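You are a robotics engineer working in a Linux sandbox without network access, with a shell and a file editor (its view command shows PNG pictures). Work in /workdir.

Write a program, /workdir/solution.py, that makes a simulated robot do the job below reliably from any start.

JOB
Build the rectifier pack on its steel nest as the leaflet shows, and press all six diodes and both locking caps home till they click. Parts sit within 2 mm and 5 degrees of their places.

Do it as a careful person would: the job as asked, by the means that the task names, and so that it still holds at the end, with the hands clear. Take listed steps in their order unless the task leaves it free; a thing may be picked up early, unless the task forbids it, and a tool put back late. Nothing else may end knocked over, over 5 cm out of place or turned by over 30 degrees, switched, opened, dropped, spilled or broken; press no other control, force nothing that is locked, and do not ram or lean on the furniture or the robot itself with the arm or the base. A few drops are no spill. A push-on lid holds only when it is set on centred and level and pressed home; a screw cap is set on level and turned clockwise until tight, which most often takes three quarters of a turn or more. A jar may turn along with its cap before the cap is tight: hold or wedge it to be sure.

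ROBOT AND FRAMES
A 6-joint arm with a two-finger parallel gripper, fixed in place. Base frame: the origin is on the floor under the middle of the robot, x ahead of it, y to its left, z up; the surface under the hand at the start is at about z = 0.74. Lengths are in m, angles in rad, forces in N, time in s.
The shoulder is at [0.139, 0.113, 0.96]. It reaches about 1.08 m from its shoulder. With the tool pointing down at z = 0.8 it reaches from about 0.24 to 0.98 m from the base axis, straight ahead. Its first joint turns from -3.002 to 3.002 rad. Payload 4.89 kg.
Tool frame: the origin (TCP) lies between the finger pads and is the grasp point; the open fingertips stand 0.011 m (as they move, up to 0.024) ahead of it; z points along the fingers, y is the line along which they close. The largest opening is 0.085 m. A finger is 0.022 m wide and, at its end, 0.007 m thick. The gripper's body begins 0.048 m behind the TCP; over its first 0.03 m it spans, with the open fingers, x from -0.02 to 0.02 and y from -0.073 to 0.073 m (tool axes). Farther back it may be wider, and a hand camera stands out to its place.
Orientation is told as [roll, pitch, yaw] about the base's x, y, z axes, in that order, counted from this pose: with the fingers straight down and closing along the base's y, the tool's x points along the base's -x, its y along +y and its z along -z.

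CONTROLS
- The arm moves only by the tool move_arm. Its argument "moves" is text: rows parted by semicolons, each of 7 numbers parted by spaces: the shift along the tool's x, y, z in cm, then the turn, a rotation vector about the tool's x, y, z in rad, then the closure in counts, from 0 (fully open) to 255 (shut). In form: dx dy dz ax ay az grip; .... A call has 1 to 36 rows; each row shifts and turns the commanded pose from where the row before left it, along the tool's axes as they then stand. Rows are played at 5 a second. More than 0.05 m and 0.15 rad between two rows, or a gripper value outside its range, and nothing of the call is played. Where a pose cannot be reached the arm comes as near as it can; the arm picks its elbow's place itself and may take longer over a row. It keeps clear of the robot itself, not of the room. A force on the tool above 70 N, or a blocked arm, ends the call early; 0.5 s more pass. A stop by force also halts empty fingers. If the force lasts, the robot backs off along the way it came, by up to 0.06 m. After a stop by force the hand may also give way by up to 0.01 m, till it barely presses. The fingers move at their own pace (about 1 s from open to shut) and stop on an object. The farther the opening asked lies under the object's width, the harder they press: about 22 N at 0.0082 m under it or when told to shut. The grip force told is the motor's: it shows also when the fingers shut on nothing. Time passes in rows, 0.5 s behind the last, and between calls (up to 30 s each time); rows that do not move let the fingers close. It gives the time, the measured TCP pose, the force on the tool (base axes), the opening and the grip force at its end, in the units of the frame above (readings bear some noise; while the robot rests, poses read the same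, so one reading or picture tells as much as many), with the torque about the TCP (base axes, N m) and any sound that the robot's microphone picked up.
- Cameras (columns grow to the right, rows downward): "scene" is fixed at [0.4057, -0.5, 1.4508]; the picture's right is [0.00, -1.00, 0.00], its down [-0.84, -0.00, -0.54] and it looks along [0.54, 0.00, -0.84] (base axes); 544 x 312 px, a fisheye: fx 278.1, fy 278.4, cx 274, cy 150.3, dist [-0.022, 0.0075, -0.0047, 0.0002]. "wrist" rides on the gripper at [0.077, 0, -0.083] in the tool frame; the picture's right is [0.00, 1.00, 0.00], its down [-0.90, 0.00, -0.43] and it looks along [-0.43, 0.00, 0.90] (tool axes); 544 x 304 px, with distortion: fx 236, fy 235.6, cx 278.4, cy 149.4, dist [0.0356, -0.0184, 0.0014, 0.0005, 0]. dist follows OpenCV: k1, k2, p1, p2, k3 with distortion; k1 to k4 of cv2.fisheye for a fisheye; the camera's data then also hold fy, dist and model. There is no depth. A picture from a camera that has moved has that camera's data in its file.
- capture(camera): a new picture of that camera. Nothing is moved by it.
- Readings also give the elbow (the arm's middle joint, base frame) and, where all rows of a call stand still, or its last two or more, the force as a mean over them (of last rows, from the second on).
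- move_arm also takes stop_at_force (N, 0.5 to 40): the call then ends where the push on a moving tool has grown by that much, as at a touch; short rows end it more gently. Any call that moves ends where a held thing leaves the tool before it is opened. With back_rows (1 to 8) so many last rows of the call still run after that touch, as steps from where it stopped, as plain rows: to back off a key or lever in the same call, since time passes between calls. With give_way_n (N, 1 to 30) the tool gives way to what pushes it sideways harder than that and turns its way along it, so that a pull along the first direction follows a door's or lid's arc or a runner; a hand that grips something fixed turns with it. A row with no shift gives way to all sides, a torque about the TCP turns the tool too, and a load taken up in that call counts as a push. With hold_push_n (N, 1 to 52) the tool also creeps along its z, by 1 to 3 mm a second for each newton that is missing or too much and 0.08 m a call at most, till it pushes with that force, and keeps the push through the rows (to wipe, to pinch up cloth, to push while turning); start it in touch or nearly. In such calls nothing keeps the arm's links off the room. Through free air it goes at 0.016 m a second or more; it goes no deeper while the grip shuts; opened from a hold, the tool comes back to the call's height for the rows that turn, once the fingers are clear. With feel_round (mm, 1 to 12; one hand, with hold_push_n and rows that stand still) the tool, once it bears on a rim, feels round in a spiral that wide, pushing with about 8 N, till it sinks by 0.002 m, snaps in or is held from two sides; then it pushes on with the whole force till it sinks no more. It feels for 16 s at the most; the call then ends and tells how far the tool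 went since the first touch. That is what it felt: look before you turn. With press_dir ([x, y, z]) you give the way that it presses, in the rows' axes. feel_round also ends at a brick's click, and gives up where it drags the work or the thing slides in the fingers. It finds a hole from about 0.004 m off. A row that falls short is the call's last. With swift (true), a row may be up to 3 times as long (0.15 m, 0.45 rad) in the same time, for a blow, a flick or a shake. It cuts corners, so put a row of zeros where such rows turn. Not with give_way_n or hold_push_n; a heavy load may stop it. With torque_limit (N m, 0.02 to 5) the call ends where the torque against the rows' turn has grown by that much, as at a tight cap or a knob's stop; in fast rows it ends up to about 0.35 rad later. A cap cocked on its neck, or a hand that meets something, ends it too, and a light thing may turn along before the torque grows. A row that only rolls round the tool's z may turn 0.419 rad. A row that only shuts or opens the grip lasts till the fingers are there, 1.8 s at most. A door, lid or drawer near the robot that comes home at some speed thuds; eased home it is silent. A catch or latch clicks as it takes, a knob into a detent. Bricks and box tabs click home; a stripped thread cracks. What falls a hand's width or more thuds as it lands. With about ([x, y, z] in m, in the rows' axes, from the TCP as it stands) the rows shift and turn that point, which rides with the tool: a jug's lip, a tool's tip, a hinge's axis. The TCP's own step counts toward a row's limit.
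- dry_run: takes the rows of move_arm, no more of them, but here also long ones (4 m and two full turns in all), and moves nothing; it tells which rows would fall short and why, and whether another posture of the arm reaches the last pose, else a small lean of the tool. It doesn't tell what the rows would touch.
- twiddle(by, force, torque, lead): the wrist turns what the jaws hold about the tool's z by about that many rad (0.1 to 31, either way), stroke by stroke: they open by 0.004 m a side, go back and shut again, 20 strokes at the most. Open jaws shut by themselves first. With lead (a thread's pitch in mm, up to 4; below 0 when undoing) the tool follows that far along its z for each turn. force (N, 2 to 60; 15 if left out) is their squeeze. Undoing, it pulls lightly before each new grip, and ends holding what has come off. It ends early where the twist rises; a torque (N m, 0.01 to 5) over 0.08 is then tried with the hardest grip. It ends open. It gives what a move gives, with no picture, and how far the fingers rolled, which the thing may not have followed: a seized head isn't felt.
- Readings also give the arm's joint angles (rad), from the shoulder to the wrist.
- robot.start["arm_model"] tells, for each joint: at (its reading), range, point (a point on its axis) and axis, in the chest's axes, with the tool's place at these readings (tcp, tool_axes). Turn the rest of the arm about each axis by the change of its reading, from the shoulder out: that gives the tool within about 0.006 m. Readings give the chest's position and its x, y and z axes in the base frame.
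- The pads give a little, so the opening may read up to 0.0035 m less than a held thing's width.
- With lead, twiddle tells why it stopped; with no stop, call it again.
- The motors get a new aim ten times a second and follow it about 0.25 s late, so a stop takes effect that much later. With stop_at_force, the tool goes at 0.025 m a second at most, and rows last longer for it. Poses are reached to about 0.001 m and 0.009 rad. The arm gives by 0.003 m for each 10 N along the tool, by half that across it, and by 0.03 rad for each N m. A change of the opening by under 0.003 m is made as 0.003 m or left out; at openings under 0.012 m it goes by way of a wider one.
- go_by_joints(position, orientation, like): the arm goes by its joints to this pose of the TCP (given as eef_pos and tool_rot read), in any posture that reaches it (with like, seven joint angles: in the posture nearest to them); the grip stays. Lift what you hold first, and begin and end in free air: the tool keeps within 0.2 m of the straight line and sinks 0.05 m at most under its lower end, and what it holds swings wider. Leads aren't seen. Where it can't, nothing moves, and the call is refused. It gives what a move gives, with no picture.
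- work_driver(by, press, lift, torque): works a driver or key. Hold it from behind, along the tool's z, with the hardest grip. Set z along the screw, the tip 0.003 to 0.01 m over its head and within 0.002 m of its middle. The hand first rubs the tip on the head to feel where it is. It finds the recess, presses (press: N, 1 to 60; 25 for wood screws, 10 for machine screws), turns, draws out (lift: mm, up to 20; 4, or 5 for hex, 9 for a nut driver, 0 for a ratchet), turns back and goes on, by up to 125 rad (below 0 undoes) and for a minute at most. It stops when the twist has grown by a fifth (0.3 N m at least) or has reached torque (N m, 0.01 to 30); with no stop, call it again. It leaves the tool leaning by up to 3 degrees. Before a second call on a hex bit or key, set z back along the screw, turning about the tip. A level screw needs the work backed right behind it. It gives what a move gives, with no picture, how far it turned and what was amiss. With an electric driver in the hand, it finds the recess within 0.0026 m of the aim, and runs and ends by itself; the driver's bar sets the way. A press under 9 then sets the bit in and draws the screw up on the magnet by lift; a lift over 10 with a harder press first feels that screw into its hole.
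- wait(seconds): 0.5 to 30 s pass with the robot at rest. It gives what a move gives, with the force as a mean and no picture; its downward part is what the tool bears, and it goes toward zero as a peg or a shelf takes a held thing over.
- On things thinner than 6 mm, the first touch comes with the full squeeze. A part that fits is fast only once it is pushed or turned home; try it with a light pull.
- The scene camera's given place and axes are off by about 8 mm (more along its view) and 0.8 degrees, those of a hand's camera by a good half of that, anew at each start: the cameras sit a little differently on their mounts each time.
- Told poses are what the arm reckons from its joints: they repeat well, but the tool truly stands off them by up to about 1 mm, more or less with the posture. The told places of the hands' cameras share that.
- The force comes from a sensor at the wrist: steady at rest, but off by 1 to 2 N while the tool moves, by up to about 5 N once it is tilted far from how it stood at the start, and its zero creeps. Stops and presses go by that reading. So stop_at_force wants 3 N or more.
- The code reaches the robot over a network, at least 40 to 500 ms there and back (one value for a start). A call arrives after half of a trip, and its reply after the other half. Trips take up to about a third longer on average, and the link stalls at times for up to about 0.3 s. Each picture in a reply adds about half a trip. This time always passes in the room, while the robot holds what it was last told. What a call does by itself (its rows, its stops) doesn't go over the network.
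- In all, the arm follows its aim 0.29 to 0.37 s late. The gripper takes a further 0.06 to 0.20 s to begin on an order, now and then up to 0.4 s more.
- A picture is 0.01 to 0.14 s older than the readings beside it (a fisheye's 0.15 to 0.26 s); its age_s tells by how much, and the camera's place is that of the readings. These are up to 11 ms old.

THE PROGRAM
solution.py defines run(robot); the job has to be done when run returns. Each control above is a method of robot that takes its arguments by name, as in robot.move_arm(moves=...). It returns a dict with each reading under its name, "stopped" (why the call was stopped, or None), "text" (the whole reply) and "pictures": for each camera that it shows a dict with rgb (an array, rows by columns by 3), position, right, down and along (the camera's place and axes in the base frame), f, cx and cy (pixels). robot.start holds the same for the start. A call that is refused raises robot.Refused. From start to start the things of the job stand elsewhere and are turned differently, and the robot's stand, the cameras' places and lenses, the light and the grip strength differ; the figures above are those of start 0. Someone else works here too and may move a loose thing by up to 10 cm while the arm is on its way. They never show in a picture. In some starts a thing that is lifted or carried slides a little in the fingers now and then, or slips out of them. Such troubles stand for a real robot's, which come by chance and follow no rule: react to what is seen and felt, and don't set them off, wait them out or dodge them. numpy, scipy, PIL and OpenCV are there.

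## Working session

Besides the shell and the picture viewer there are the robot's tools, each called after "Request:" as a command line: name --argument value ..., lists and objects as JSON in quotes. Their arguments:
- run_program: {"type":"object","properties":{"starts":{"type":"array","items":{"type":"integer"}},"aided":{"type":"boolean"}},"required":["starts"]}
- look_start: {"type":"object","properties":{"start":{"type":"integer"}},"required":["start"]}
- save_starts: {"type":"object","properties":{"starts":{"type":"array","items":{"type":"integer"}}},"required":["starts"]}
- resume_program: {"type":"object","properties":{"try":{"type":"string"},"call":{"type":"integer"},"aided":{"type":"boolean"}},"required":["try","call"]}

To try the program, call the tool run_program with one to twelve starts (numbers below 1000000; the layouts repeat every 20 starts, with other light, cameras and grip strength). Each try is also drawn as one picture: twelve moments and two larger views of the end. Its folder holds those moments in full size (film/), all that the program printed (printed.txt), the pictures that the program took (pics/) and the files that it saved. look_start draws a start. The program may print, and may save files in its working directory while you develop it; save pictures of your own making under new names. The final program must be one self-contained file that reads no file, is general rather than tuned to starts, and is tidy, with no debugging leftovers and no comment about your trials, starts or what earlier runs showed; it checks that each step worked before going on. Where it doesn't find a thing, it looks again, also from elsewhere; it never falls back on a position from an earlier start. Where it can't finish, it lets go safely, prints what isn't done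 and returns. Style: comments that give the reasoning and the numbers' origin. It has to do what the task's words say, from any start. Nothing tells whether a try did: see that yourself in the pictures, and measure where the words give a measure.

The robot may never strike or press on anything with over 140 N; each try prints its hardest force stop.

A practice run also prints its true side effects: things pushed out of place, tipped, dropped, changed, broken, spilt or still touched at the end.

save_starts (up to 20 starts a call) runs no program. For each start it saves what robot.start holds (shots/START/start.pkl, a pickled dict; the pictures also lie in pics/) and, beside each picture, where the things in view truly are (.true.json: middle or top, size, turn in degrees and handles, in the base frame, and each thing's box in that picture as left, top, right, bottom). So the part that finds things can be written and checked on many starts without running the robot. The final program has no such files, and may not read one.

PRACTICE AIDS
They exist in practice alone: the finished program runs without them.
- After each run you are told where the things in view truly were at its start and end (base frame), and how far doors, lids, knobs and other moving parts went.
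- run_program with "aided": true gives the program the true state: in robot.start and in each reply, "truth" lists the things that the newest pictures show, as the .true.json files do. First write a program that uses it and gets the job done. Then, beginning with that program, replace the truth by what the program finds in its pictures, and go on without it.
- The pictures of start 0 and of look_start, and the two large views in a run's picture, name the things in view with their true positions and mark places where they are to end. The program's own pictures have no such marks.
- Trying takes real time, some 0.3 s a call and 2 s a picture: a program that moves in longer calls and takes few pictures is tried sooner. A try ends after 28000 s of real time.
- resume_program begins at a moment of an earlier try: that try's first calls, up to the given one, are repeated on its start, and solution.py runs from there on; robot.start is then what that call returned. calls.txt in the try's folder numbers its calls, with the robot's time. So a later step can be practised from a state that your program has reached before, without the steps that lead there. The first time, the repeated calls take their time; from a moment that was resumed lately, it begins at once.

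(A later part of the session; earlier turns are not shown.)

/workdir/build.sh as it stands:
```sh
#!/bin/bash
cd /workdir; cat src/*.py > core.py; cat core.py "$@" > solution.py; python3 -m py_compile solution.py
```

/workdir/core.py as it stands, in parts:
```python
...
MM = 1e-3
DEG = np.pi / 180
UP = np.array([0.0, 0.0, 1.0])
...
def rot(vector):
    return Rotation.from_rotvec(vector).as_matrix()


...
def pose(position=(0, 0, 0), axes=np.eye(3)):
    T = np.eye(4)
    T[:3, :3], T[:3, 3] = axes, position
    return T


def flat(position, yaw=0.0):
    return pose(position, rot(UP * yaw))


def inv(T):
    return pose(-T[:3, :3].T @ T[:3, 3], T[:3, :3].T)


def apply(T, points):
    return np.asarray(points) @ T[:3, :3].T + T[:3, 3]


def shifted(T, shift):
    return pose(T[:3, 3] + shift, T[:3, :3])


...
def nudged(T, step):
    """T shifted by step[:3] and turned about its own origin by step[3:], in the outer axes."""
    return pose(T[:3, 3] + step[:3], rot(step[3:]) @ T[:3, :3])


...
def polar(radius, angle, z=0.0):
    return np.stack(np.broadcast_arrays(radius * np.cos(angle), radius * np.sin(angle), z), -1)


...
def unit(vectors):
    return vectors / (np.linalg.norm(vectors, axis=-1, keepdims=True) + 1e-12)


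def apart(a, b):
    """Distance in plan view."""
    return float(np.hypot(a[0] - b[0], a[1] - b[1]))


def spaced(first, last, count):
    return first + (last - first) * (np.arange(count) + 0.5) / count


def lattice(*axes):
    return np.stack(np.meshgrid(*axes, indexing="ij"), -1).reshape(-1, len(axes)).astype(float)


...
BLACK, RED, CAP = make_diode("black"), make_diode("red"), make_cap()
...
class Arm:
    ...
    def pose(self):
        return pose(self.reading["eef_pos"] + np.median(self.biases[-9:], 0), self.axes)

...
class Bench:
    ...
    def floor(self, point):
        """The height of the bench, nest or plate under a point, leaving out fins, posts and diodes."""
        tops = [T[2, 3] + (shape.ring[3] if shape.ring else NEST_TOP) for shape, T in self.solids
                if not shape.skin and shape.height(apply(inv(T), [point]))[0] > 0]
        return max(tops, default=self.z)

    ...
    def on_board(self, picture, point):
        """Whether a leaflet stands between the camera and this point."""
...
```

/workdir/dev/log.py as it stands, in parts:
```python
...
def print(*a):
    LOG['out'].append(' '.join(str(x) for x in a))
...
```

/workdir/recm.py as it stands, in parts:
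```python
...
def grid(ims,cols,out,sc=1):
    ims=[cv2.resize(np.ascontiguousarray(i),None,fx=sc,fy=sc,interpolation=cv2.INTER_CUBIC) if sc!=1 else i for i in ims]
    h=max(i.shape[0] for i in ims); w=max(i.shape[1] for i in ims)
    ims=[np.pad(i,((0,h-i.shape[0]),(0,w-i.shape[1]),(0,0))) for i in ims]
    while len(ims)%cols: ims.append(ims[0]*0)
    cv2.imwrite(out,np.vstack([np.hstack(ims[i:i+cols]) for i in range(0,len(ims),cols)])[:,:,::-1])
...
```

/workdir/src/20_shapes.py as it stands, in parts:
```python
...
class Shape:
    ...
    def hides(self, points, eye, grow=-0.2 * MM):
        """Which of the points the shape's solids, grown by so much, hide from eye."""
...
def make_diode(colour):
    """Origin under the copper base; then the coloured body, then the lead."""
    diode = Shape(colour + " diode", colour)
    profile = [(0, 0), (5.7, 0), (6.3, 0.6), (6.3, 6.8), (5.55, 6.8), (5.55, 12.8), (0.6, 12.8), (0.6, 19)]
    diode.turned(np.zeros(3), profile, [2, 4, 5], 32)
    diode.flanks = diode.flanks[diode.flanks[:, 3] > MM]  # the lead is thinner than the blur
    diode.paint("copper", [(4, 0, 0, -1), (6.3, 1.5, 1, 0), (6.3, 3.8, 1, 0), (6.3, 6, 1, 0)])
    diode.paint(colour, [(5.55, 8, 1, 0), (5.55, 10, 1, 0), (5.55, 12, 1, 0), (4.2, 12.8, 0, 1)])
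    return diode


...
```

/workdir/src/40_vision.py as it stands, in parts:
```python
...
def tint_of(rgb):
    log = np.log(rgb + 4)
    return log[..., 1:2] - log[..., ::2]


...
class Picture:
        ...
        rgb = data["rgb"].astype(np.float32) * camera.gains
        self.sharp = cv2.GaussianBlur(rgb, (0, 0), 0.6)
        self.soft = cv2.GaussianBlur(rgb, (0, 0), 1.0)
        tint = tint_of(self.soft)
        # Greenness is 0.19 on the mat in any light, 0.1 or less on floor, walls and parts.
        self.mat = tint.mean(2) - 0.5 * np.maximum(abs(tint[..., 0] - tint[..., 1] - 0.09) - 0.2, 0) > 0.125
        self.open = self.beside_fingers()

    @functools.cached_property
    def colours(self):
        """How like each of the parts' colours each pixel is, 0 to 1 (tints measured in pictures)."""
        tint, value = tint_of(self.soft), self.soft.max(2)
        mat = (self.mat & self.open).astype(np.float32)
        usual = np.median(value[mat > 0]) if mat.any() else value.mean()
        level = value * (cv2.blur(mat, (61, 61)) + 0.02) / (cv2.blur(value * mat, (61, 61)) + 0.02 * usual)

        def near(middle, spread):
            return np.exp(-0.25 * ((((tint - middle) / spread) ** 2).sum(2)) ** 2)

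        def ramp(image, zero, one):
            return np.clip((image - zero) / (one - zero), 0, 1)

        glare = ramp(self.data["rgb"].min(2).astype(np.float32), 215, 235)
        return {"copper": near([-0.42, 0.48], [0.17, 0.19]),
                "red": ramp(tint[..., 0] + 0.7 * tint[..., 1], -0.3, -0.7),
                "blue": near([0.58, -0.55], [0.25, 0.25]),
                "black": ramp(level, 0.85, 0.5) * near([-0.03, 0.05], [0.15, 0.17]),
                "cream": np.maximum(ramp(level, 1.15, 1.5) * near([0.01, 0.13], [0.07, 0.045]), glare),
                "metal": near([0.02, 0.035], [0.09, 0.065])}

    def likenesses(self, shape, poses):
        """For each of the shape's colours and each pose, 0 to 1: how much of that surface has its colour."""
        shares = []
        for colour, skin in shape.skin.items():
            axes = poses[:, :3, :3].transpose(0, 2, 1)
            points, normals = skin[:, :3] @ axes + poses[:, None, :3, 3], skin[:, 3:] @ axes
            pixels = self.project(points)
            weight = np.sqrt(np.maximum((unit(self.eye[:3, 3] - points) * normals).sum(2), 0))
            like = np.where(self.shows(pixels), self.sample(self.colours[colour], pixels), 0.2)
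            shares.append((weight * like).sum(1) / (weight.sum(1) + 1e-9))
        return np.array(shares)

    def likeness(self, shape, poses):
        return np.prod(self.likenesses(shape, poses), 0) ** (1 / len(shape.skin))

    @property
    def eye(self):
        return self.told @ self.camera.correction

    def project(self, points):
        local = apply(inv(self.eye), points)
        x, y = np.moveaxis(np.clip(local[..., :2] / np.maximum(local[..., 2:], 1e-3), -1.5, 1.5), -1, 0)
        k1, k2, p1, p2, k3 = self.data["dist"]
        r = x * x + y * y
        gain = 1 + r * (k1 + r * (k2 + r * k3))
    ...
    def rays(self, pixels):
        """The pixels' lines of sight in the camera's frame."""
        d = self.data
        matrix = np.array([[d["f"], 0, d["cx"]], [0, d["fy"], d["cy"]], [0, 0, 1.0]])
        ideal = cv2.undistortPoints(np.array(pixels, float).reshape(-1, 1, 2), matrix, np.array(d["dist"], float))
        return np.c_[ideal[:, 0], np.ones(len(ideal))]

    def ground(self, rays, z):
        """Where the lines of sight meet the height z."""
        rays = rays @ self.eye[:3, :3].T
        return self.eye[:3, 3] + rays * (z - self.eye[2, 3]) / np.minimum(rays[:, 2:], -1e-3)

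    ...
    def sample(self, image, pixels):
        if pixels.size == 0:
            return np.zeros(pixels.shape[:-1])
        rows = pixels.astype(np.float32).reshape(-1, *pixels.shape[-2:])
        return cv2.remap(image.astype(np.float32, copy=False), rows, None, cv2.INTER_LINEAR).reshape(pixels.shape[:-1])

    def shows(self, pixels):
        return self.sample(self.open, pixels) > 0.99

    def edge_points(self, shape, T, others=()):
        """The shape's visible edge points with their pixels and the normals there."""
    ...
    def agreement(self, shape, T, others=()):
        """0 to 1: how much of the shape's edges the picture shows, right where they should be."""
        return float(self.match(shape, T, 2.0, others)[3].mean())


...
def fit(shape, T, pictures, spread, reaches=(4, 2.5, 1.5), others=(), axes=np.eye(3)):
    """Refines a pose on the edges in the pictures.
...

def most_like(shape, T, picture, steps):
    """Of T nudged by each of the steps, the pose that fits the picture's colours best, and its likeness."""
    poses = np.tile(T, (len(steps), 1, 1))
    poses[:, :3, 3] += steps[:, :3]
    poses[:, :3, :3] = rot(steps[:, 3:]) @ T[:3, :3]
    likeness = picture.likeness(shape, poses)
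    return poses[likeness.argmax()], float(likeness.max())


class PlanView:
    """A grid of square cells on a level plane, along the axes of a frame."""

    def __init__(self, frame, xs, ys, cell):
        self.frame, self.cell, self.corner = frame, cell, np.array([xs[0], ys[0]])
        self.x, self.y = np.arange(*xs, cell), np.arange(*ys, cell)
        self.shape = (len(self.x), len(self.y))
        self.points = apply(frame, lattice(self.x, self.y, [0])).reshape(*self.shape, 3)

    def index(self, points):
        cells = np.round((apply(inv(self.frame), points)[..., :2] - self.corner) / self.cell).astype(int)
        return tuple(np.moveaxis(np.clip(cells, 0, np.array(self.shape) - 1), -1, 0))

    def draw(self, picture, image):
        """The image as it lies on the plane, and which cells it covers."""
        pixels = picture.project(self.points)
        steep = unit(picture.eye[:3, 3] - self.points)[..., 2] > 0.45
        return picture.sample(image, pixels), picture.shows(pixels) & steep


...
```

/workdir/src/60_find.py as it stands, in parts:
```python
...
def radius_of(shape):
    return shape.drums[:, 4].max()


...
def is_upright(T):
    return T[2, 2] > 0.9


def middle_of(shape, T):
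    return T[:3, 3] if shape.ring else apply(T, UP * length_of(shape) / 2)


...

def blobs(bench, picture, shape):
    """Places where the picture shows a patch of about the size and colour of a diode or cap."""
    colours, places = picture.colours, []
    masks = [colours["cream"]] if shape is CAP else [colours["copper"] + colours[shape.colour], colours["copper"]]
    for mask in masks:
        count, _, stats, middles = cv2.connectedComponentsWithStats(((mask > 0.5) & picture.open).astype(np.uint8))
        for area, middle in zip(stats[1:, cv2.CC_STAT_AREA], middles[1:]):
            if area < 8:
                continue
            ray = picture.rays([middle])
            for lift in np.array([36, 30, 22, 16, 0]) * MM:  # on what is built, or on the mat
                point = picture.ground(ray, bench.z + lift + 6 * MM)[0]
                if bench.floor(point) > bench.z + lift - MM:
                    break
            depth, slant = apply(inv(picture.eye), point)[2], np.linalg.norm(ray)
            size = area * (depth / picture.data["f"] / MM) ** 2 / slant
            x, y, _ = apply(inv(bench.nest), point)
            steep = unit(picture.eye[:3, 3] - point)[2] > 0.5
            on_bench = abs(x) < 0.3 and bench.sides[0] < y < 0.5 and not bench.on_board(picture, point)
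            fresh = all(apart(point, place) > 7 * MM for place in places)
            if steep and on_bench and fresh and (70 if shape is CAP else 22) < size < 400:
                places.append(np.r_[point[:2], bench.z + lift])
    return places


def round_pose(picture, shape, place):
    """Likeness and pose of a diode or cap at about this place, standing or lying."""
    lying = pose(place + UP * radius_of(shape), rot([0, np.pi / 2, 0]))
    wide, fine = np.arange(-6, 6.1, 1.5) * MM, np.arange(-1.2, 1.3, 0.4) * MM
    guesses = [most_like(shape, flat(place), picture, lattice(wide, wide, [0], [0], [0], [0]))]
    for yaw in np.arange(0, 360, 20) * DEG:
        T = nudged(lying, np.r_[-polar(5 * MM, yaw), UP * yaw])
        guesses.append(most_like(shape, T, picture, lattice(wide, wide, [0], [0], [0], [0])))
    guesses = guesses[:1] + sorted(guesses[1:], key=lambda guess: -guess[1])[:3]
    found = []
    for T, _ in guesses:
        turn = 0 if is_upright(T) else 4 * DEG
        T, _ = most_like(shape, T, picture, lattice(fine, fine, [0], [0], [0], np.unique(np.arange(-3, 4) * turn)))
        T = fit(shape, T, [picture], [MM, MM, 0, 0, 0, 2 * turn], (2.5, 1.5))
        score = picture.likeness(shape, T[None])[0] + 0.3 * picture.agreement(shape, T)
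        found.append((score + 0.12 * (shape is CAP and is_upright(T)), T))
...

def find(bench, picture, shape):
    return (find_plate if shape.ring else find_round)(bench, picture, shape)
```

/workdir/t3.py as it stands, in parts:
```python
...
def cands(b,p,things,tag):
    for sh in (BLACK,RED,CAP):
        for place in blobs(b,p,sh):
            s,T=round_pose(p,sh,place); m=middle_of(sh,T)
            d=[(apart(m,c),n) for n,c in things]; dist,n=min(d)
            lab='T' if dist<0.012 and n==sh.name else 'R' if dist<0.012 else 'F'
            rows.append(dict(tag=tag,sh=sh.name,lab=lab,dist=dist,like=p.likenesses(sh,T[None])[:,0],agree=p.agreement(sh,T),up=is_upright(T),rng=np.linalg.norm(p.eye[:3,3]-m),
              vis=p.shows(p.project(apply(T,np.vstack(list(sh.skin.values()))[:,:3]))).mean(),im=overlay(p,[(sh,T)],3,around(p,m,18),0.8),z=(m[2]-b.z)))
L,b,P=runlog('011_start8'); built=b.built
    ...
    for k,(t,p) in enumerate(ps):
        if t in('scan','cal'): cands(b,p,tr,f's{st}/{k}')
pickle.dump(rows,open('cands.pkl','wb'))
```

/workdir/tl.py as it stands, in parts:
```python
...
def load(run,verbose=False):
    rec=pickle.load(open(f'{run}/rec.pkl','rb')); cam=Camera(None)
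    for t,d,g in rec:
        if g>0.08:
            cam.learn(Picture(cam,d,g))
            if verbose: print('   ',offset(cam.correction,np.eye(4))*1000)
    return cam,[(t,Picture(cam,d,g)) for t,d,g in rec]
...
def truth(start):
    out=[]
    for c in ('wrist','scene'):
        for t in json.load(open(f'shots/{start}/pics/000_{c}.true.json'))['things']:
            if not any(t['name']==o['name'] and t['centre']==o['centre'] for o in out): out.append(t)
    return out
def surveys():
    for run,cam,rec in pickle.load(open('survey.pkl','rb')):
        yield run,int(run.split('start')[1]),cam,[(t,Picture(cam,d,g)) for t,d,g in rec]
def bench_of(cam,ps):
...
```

View /workdir/v/a.png

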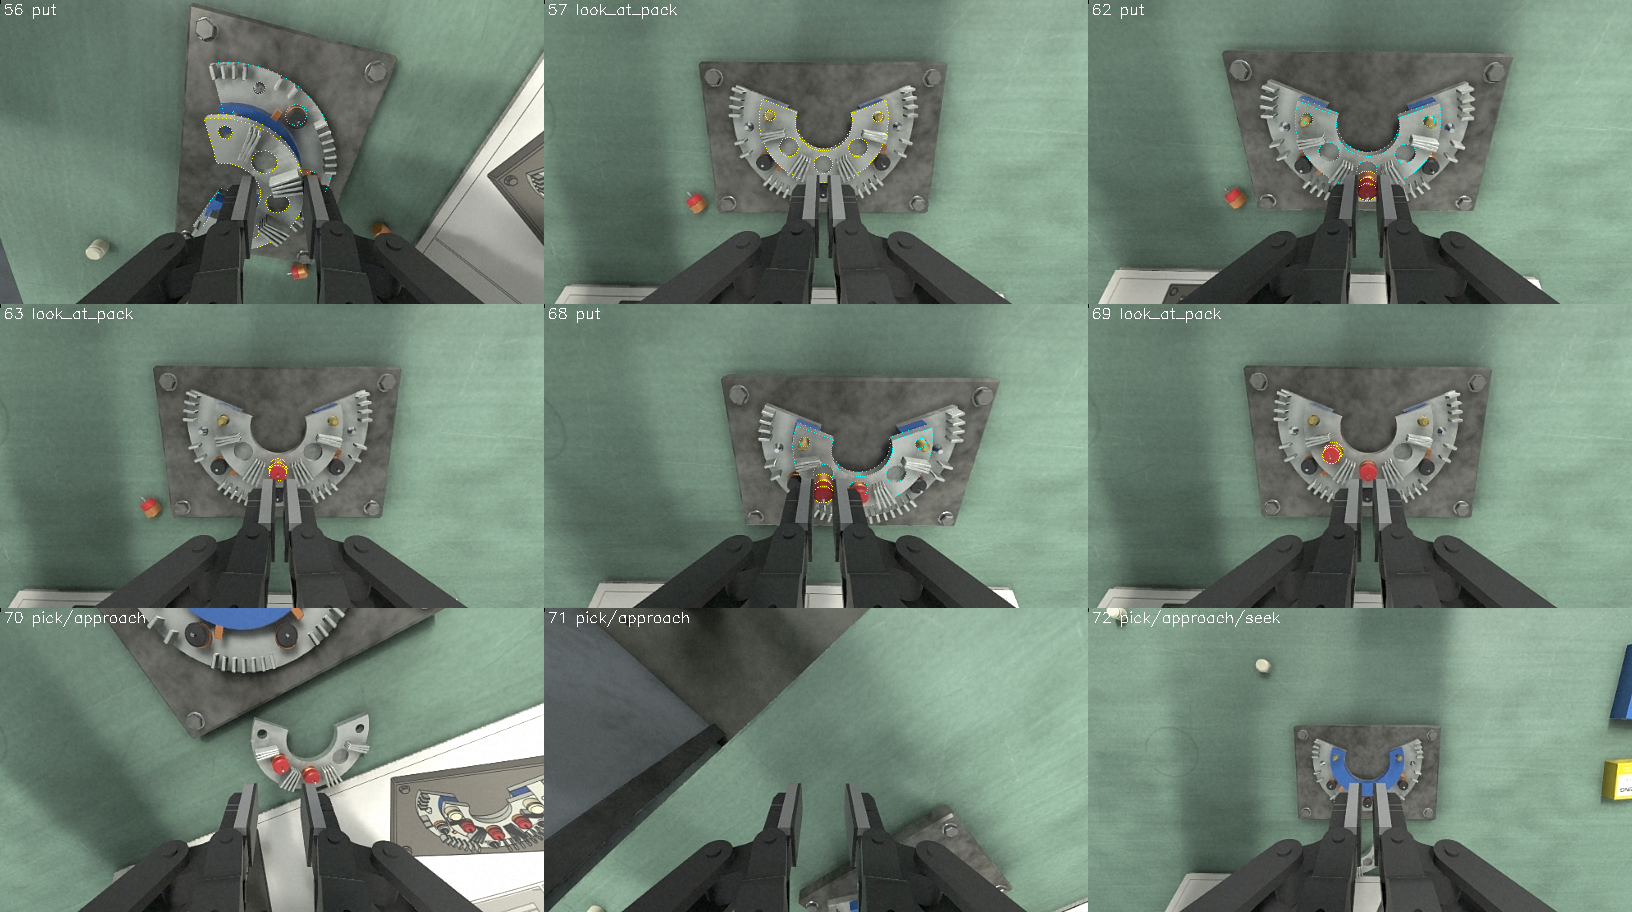

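```bash
cd /workdir; top -bn1 | head -12; free -m; cat /tmp/bash_jobs.1000/f4409f4bf507/stderr
```

```text
top - 08:12:11 up  1:42,  0 users,  load average: 3.57, 3.57, 2.35
Tasks: 83 total, 3 running, 79 sleep, 1 d-sleep, 0 stopped, 0 zombie
%Cpu(s):  0.0 us, 70.1 sy,  0.0 ni,  2.9 id, 20.4 wa,  0.0 hi,  3.6 si,  2.9 st 
MiB Mem :   3984.7 total,     84.8 free,   3900.0 used,     33.9 buff/cache     
MiB Swap:      0.0 total,      0.0 free,      0.0 used.     84.8 avail Mem 

  PID USER      PR  NI    VIRT    RES    SHR S  %CPU  %MEM     TIME+ COMMAND
   51 root      20   0       0      0      0 R 100.0   0.0  13:51.13 kswapd0
 2939 agent     20   0 4394688   3.7g    296 R  79.0  95.3   5:59.79 python3.13
  440 root      20   0   22148  11468    600 D  25.0   0.3   2:04.41 python3.13
 3069 agent     20   0    8484   3280   1020 R  12.5   0.1   0:00.27 top
  357 root       0 -20       0      0      0 I   8.3   0.0   0:35.06 kworker/1+
               total        used        free      shared  buff/cache   available
Mem:            3984        3903          80          13          32          80
Swap:              0           0           0
```

```bash
cd /workdir; kill -- -$(cat /tmp/bash_jobs.1000/f4409f4bf507/pid); sleep 2; sed -i 's/around(p,m,18),0.8),z=/around(p,m,18),0.8).copy(),z=/' t3.py; sed -i "s/        if t in('scan','cal'): cands(b,p,tr,f's{st}\/{k}')/        if t in('scan','cal'): cands(b,p,tr,f's{st}\/{k}'); p.__dict__.pop('colours',None)/" t3.py; (ulimit -v 3500000; time timeout 500 python3 t3.py); cat > t4.py <<'E'
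import pickle,numpy as np,cv2
rows=pickle.load(open('cands.pkl','rb'))
im=np.full((1000,1500,3),255,np.uint8)
for k,n in enumerate(('black diode','red diode','locking cap')):
  for j in (0,1):
    cv2.rectangle(im,(k*500,j*500),(k*500+490,j*500+490),(0,0,0))
    for r in rows:
        if r['sh']!=n: continue
        g=np.prod(r['like'])**(1/len(r['like']))
        x,y=(g,r['agree']) if j==0 else (r['like'][0],r['like'][-1]) if k<2 else (g,r['rng']*2)
        cv2.circle(im,(int(k*500+x*490),int(j*500+490-y*490)),4 if r['rng']<0.23 else 2,{'T':(0,160,0),'R':(255,0,0),'F':(0,0,255)}[r['lab']],1 if r['up'] else -1)
cv2.imwrite('v/a.png',im)
E
python3 t4.py
```

```text
real	4m17.533s
user	4m19.993s
sys	0m2.766s
```

View /workdir/v/a.png

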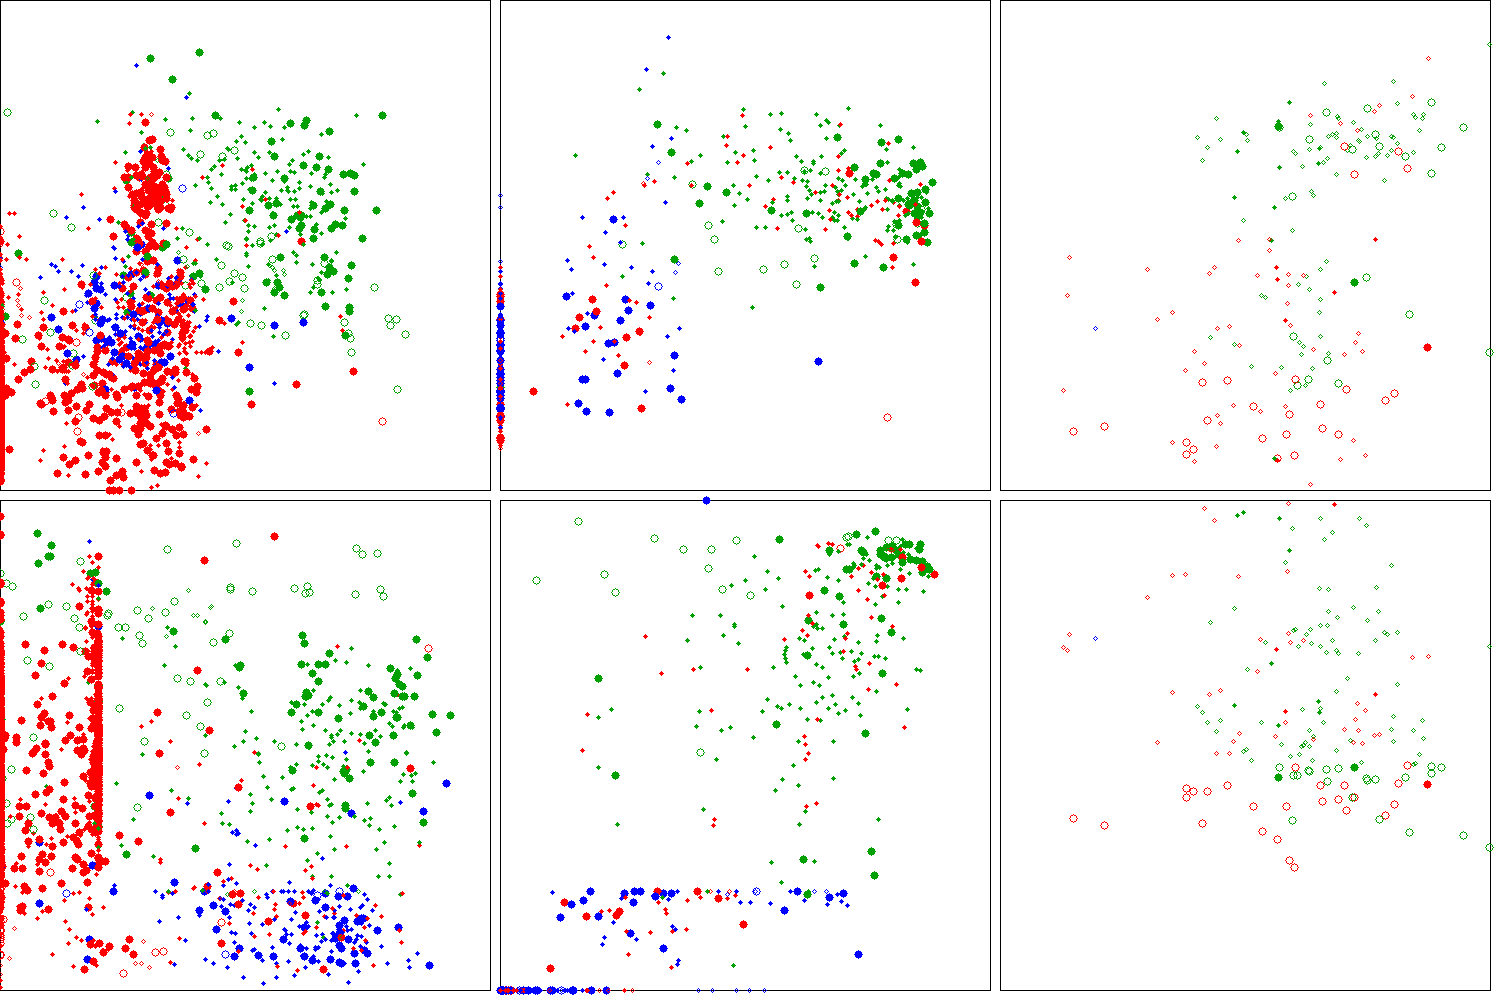

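```bash
cd /workdir; cat > t5.py <<'E'
import pickle,numpy as np,cv2,recm
rows=pickle.load(open('cands.pkl','rb'))
G=lambda r:np.prod(r['like'])**(1/len(r['like']))
sel=[r for r in rows if r['sh']=='black diode' and r['lab']=='T' and r['up'] and r['vis']>0.9][::2][:28]
sel+=[r for r in rows if r['sh']=='black diode' and r['lab']!='T' and G(r)>0.4 and r['vis']>0.9][:28]
sel+=[r for r in rows if r['sh']=='locking cap' and r['lab']=='T' and (r['agree']<0.5 or not r['up'])][:28]
sel+=sorted([r for r in rows if r['sh']=='locking cap' and r['lab']!='T'],key=lambda r:-G(r)-r['agree'])[:42]
ims=[]
for r in sel:
    im=np.zeros((120,108,3),np.uint8); h,w=r['im'].shape[:2]; im[:min(h,108),:min(w,108)]=r['im'][:108,:108]
    cv2.putText(im,' '.join(f'{x:.2f}'[1:] for x in (*r['like'],r['agree'])),(0,118),0,0.4,(255,255,255)); cv2.putText(im,r['tag']+r['lab'],(0,10),0,0.4,(255,255,255)); ims.append(im)
recm.grid(ims,14,'v/a.png')
E
python3 t5.py
```

```text
(no output)
```

View /workdir/v/a.png

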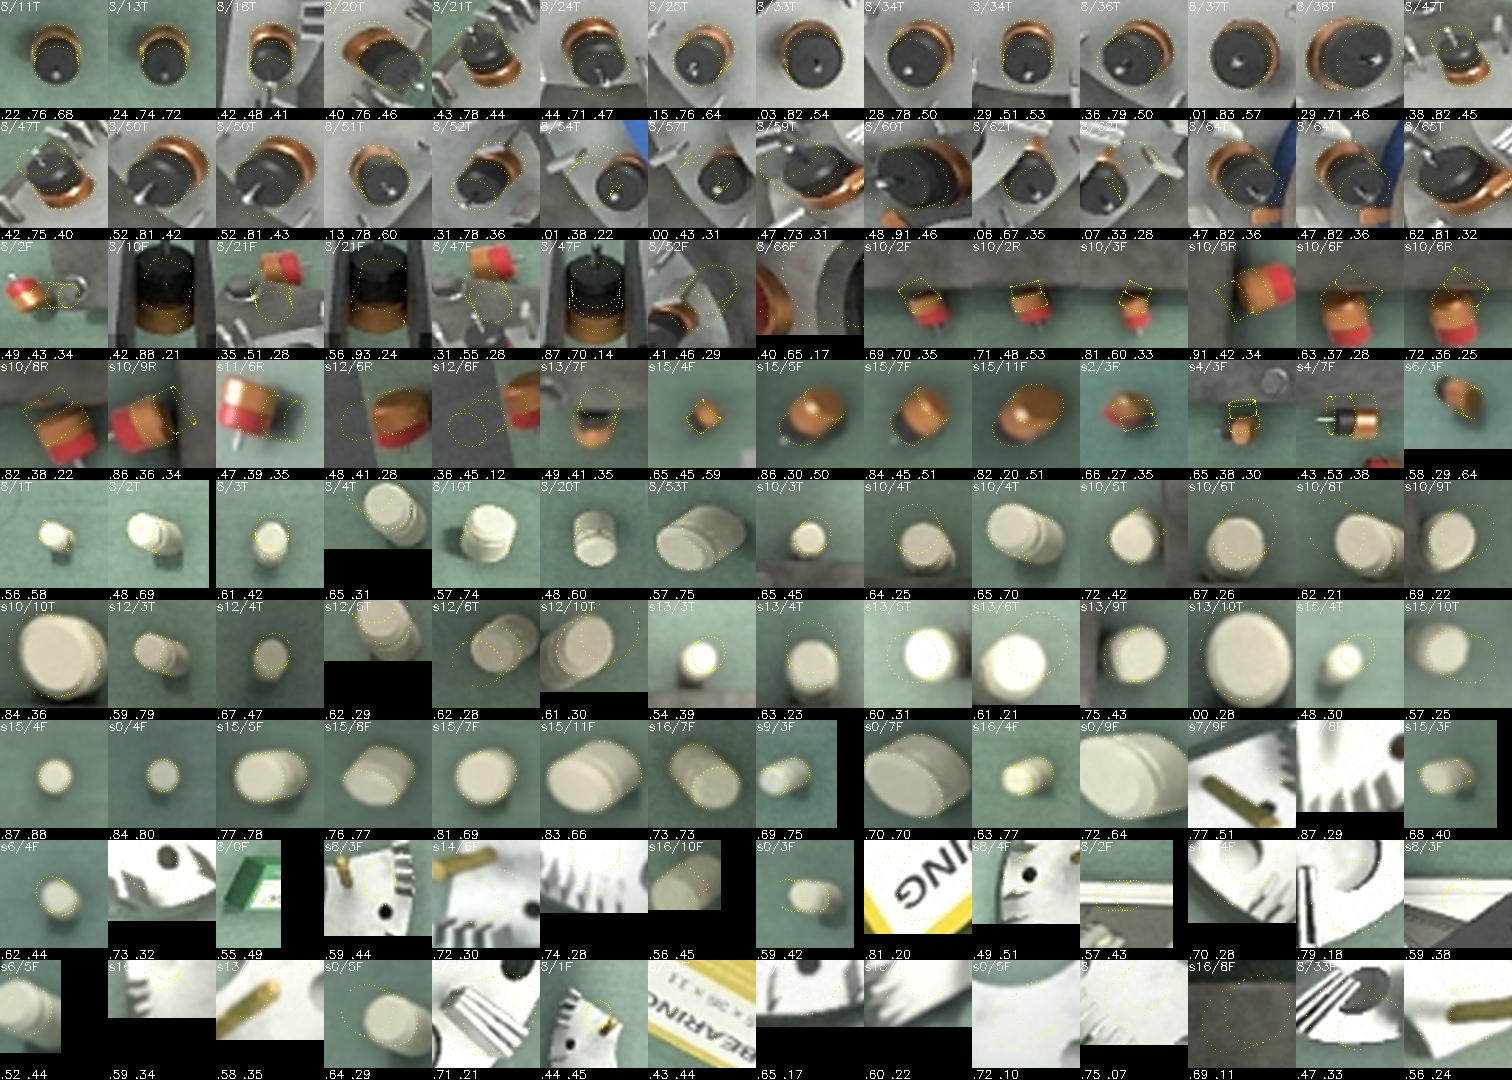

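```bash
cd /workdir; cat > t6.py <<'E'
from tl import *
im=np.full((700,1400,3),255,np.uint8)
def dot(t,c,o=0,sc=700,cx=-0.3,cy=-0.2):
    for a,b_ in t: cv2.circle(im,(int(o+(a-cx)*sc),int(700-(b_-cy)*sc)),1,c,-1)
for run,st,cam,ps in surveys():
    b=bench_of(cam,ps)
    for t in truth(st):
        if t['name']!='locking cap': continue
        for k,(tag,p) in enumerate(ps):
            if tag not in('scan','cal'): continue
            T=flat([*t['centre'][:2],b.z]); 
            if not p.shows(p.project(apply(T,CAP.skin['cream'][:,:3]))).all() or np.linalg.norm(p.eye[:3,3]-T[:3,3])>0.3: continue
            T=fit(CAP,T,[p],[2*MM,2*MM,0,0,0,0],(4,2.5,1.5))
            if p.agreement(CAP,T)<0.6: continue
            sk=CAP.skin['cream']; pts=apply(T,sk[:,:3]); f=(unit(p.eye[:3,3]-pts)*sk[:,3:]).sum(1)
            tint=tint_of(p.soft); val=p.soft.max(2)
            halo=p.project(T[:3,3]+polar(20*MM,spaced(0,6.28,8),0)); ml=np.median(p.sample(val,halo))
            for sel,c in (((f>0.35)&(sk[:,5]==0)&(sk[:,2]>2*MM),(255,0,0)),(sk[:,5]>0,(0,0,255))):
                px=p.project(pts[sel])[::2]; tt=np.c_[p.sample(tint[...,0].copy(),px),p.sample(tint[...,1].copy(),px)]; dot(tt,c)
                dot(np.c_[tt[:,1]-tt[:,0],p.sample(val,px)/ml/4],c,700)
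            tt=np.c_[p.sample(tint[...,0].copy(),halo),p.sample(tint[...,1].copy(),halo)]; dot(tt,(0,160,0)); dot(np.c_[tt[:,1]-tt[:,0],p.sample(val,halo)/ml/4],(0,160,0),700)
            px=p.project(apply(b.nest,lattice([-0.02,0,0.04],[-0.03,0.03],[0.016]))); px=px[p.shows(px)]
            if len(px):
                tt=np.c_[p.sample(tint[...,0].copy(),px),p.sample(tint[...,1].copy(),px)]; dot(tt,(0,0,0)); dot(np.c_[tt[:,1]-tt[:,0],p.sample(val,px)/ml/4],(0,0,0),700)
for o in (0,700):
  for v in np.arange(-0.2,0.7,0.1):
    cv2.putText(im,f'{v:.1f}',(int(o+(v+0.3)*700),690),0,0.4,(0,0,0)); cv2.putText(im,f'{v*(4 if o else 1):.1f}',(o,int(700-(v+0.2)*700)),0,0.4,(0,0,0))
cv2.imwrite('v/a.png',im)
E
(ulimit -v 3500000; time timeout 500 python3 t6.py)
```

```text
real	0m17.613s
user	0m20.859s
sys	0m0.326s
```

View /workdir/v/a.png

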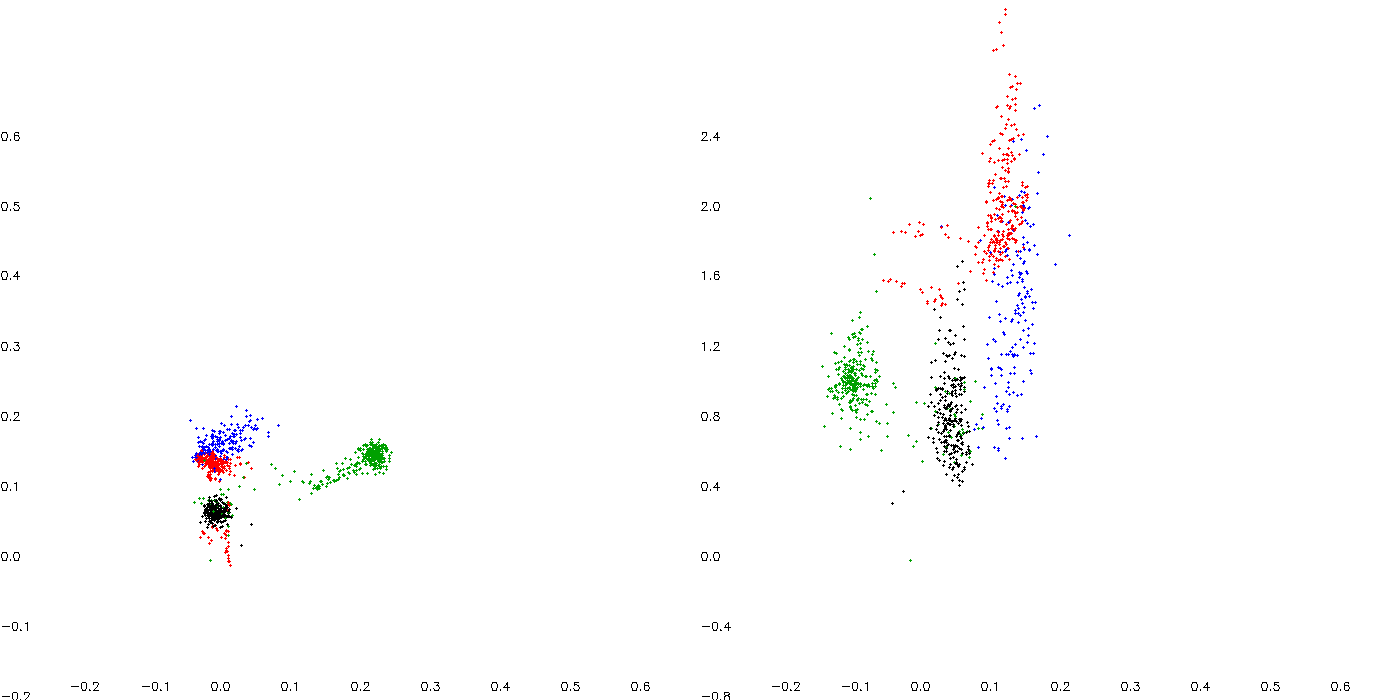

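```bash
cd /workdir; python3 - <<'E'
s=open('src/40_vision.py').read()
s=s.replace('''        glare = ramp(self.data["rgb"].min(2).astype(np.float32), 215, 235)
        return {"copper": near([-0.42, 0.48], [0.17, 0.19]),
                "red": ramp(tint[..., 0] + 0.7 * tint[..., 1], -0.3, -0.7),''','''        glare = ramp(self.data["rgb"].min(2).astype(np.float32), 215, 235)
        warmth = tint[..., 1] - tint[..., 0]
        red = ramp(tint[..., 0] + 0.7 * tint[..., 1], -0.3, -0.7)
        return {"copper": ramp(warmth, 0.2, 0.5) * ramp(tint[..., 0], 0.05, -0.1) * (1 - red),
                "red": red,''')
s=s.replace('''np.maximum(ramp(level, 1.15, 1.5) * near([0.01, 0.13], [0.07, 0.045]), glare)''','''np.maximum(ramp(level, 0.45, 0.7) * near([0.01, 0.16], [0.07, 0.047]), glare)''')
a=s.index("    def likenesses(self, shape, poses):"); b=s.index("    @property\n    def eye(self):")
s=s[:a]+'''    @functools.cached_property
    def slopes(self):
        """The colour gradient's squares and product (xx, xy, yy) at each pixel."""
        x, y = (cv2.Sobel(self.sharp, cv2.CV_32F, *way) / 8 for way in ((1, 0), (0, 1)))
        return [(a * b).sum(2) * self.open for a, b in ((x, x), (x, y), (y, y))]

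    def likeness(self, shape, T, shifts=np.zeros((1, 3)), others=()):
        """How well the picture shows a diode or cap at T moved by each of the shifts; a true one gets 0.6 or more.

        Counted are its colours on its surface, edges along its lines, and none of its colours just outside.
        """
        eye, middle = apply(inv(T), self.eye[:3, 3]), apply(T, UP * 6 * MM)
        moves = (self.project(middle + shifts) - self.project(middle))[:, None]
        colour = 1.0
        for name, skin in shape.skin.items():
            weight = np.maximum((unit(eye - skin[:, :3]) * skin[:, 3:]).sum(1), 0) * ~shape.hides(skin[:, :3], eye)
            pixels = self.project(apply(T, skin[:, :3])) + moves
            like = np.where(self.shows(pixels), self.sample(self.colours[name], pixels), 0.15)
            colour = colour * ((like @ weight + 0.2) / (weight.sum() + 0.4)) ** (1 / len(shape.skin))
        _, pixels, normals = self.edge_points(shape, T, others)
        if len(pixels) < 10:
            return np.zeros(len(shifts))
        xx, xy, yy = (self.sample(image, pixels + moves) for image in self.slopes)
        across = np.maximum(normals[:, 0] ** 2 * xx + 2 * normals.prod(1) * xy + normals[:, 1] ** 2 * yy, 0)
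        slope = np.maximum(np.sqrt(across) - np.sqrt(np.maximum(xx + yy - across, 0)), 0)
        hull = cv2.convexHull(self.project(apply(T, shape.edges[:, :3])).astype(np.float32))[:, 0]
        halo = hull + 3 * unit(hull - hull.mean(0)) + moves
        telling = self.colours["cream"] if shape is CAP else self.colours["copper"] + self.colours["red"]
        return 0.6 * colour + 0.6 * (slope / (slope + 8)).mean(1) - 0.6 * self.sample(telling, halo).mean(1)

'''+s[b:]
a=s.index("def most_like("); b=s.index("class PlanView")
s=s[:a]+'''def most_like(shape, T, picture, shifts, others=()):
    """Of T moved by each of the shifts, the best likeness and its pose."""
    likeness = picture.likeness(shape, T, shifts, others)
    return float(likeness.max()), shifted(T, shifts[likeness.argmax()])


'''+s[b:]
open('src/40_vision.py','w').write(s)

s=open('src/20_shapes.py').read()
s=s.replace('[(4, 0, 0, -1), (6.3, 1.5, 1, 0), (6.3, 3.8, 1, 0), (6.3, 6, 1, 0)]','[(4, 0, 0, -1), (6.3, 1.5, 1, 0), (6.3, 3.5, 1, 0), (6.3, 5.5, 1, 0), (6.1, 6.8, 0, 0.3)]')
open('src/20_shapes.py','w').write(s)

s=open('src/60_find.py').read()
a=s.index("def blobs("); b=s.index("def find(bench")
s=s[:a]+'''def blobs(bench, picture, shape):
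    """Places where the picture shows a patch of about the size and colour of a cap or of a diode's base."""
    colours, places = picture.colours, []
    mask = colours["cream"] if shape is CAP else colours["copper"] + colours["red"]
    count, _, stats, middles = cv2.connectedComponentsWithStats(((mask > 0.4) & picture.open).astype(np.uint8))
    for area, middle in sorted(zip(stats[1:, cv2.CC_STAT_AREA], middles[1:]), key=lambda blob: -blob[0]):
        if area < 6:
            break
        ray = picture.rays([middle])
        for lift in np.array([36, 30, 22, 16, 0]) * MM:  # on what is built, or on the mat
            point = picture.ground(ray, bench.z + lift + 6 * MM)[0]
            if bench.floor(point) > bench.z + lift - MM:
                break
        depth, slant = apply(inv(picture.eye), point)[2], np.linalg.norm(ray)
        size = area * (depth / picture.data["f"] / MM) ** 2 / slant
        x, y, _ = apply(inv(bench.nest), point)
        steep = unit(picture.eye[:3, 3] - point)[2] > 0.5
        on_bench = abs(x) < 0.3 and bench.sides[0] < y < 0.5 and not bench.on_board(picture, point)
        fresh = all(apart(point, place) > 8 * MM for place in places)
        if steep and on_bench and fresh and (60 if shape is CAP else 4) < size < 450:
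            places.append(np.r_[point[:2], bench.z + lift])
    return places


def round_pose(picture, shape, place):
    """Likeness and pose of a diode or cap at about this place, standing or lying."""
    lying = pose(place + UP * radius_of(shape), rot([0, np.pi / 2, 0]))
    wide, fine = (lattice(steps * MM, steps * MM, [0]) for steps in (np.arange(-8, 8.1), np.arange(-1.2, 1.3, 0.3)))
    poses = [nudged(lying, np.r_[-polar(5 * MM, yaw), UP * yaw]) for yaw in np.arange(0, 360, 20) * DEG]
    guesses = sorted((most_like(shape, T, picture, wide) for T in poses), key=lambda guess: -guess[0])[:3]
    found = []
    for _, T in [most_like(shape, flat(place), picture, wide)] + guesses:
        turns = np.zeros(1) if is_upright(T) else np.arange(-10, 11, 5) * DEG
        turned = [nudged(T, np.r_[-6 * MM * turn * np.cross(UP, T[:3, 2]), UP * turn]) for turn in turns]
        score, T = max((most_like(shape, T, picture, fine) for T in turned), key=lambda guess: guess[0])
        found.append((score, fit(shape, T, [picture], [0.5 * MM, 0.5 * MM, 0, 0, 0, turns.max() / 3], (1.5,))))
    return max(found, key=lambda guess: guess[0])


def find_round(bench, picture, shape):
    """Scores and poses of the loose diodes of one colour, or caps, that the picture shows."""
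    eye = picture.eye[:3, 3]
    seated = [middle_of(other, T) - eye for other, T in bench.solids if other.skin]

    def is_seated(point):
        return any(np.linalg.norm(np.cross(middle, unit(point - eye))) < 7 * MM for middle in seated)

    found = []
    for place in blobs(bench, picture, shape):
        if not is_seated(place + UP * 6 * MM):
            score, T = round_pose(picture, shape, place)
            if score > 0.55 and not is_seated(middle_of(shape, T)):
                found.append((score, T))
    return found


'''+s[b:]
open('src/60_find.py','w').write(s)
E
./build.sh dev/log.py
python3 - <<'E'
s=open('/workdir/t3.py').read()
s=s.replace("like=p.likenesses(sh,T[None])[:,0],","score=s,")
s=s.replace("for run,st,cam,ps in surveys():","for run,st,cam,ps in surveys():\n    if st%2 and st!=13: continue")
open('/workdir/t3.py','w').write(s)
E
cat > t5.py <<'E'
import pickle,numpy as np,cv2,recm
rows=pickle.load(open('cands.pkl','rb')); sel=[]
for n in ('black diode','red diode','locking cap'):
    T=sorted([r for r in rows if r['sh']==n and r['lab']=='T' and r['vis']>0.9 and r['z']<0.01],key=lambda r:r['score']); F=sorted([r for r in rows if r['sh']==n and r['lab']!='T'],key=lambda r:-r['score'])
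    print(n,len(T),np.percentile([r['score'] for r in T],[2,10,25,50,90]).round(2),'near',np.percentile([r['score'] for r in T if r['rng']<0.22],[0,10,25,50,90]).round(2),len(F))
    sel+=T[:14]+F[:42:3]+F[42:70:2]
ims=[]
for r in sel:
    im=np.zeros((120,108,3),np.uint8); h,w=r['im'].shape[:2]; im[:min(h,108),:min(w,108)]=r['im'][:108,:108]
    cv2.putText(im,' '.join(f'{x:.2f}' for x in (r['score'],r['agree'])),(0,118),0,0.4,(255,255,255)); cv2.putText(im,r['tag']+r['lab'],(0,10),0,0.4,(255,255,255)); ims.append(im)
recm.grid(ims,14,'v/a.png')
E
(ulimit -v 3500000; time timeout 560 python3 t3.py); python3 t5.py
```

```text
black diode 144 [0.57 0.62 0.66 0.7  0.79] near [0.67 0.68 0.69 0.74 0.85] 522
red diode 126 [0.62 0.72 0.78 0.84 0.89] near [0.71 0.82 0.85 0.88 0.9 ] 577
locking cap 74 [0.81 0.87 0.94 1.02 1.08] near [0.36 0.94 0.96 1.07 1.08] 158
real	3m31.416s
user	3m33.419s
sys	0m1.458s
```

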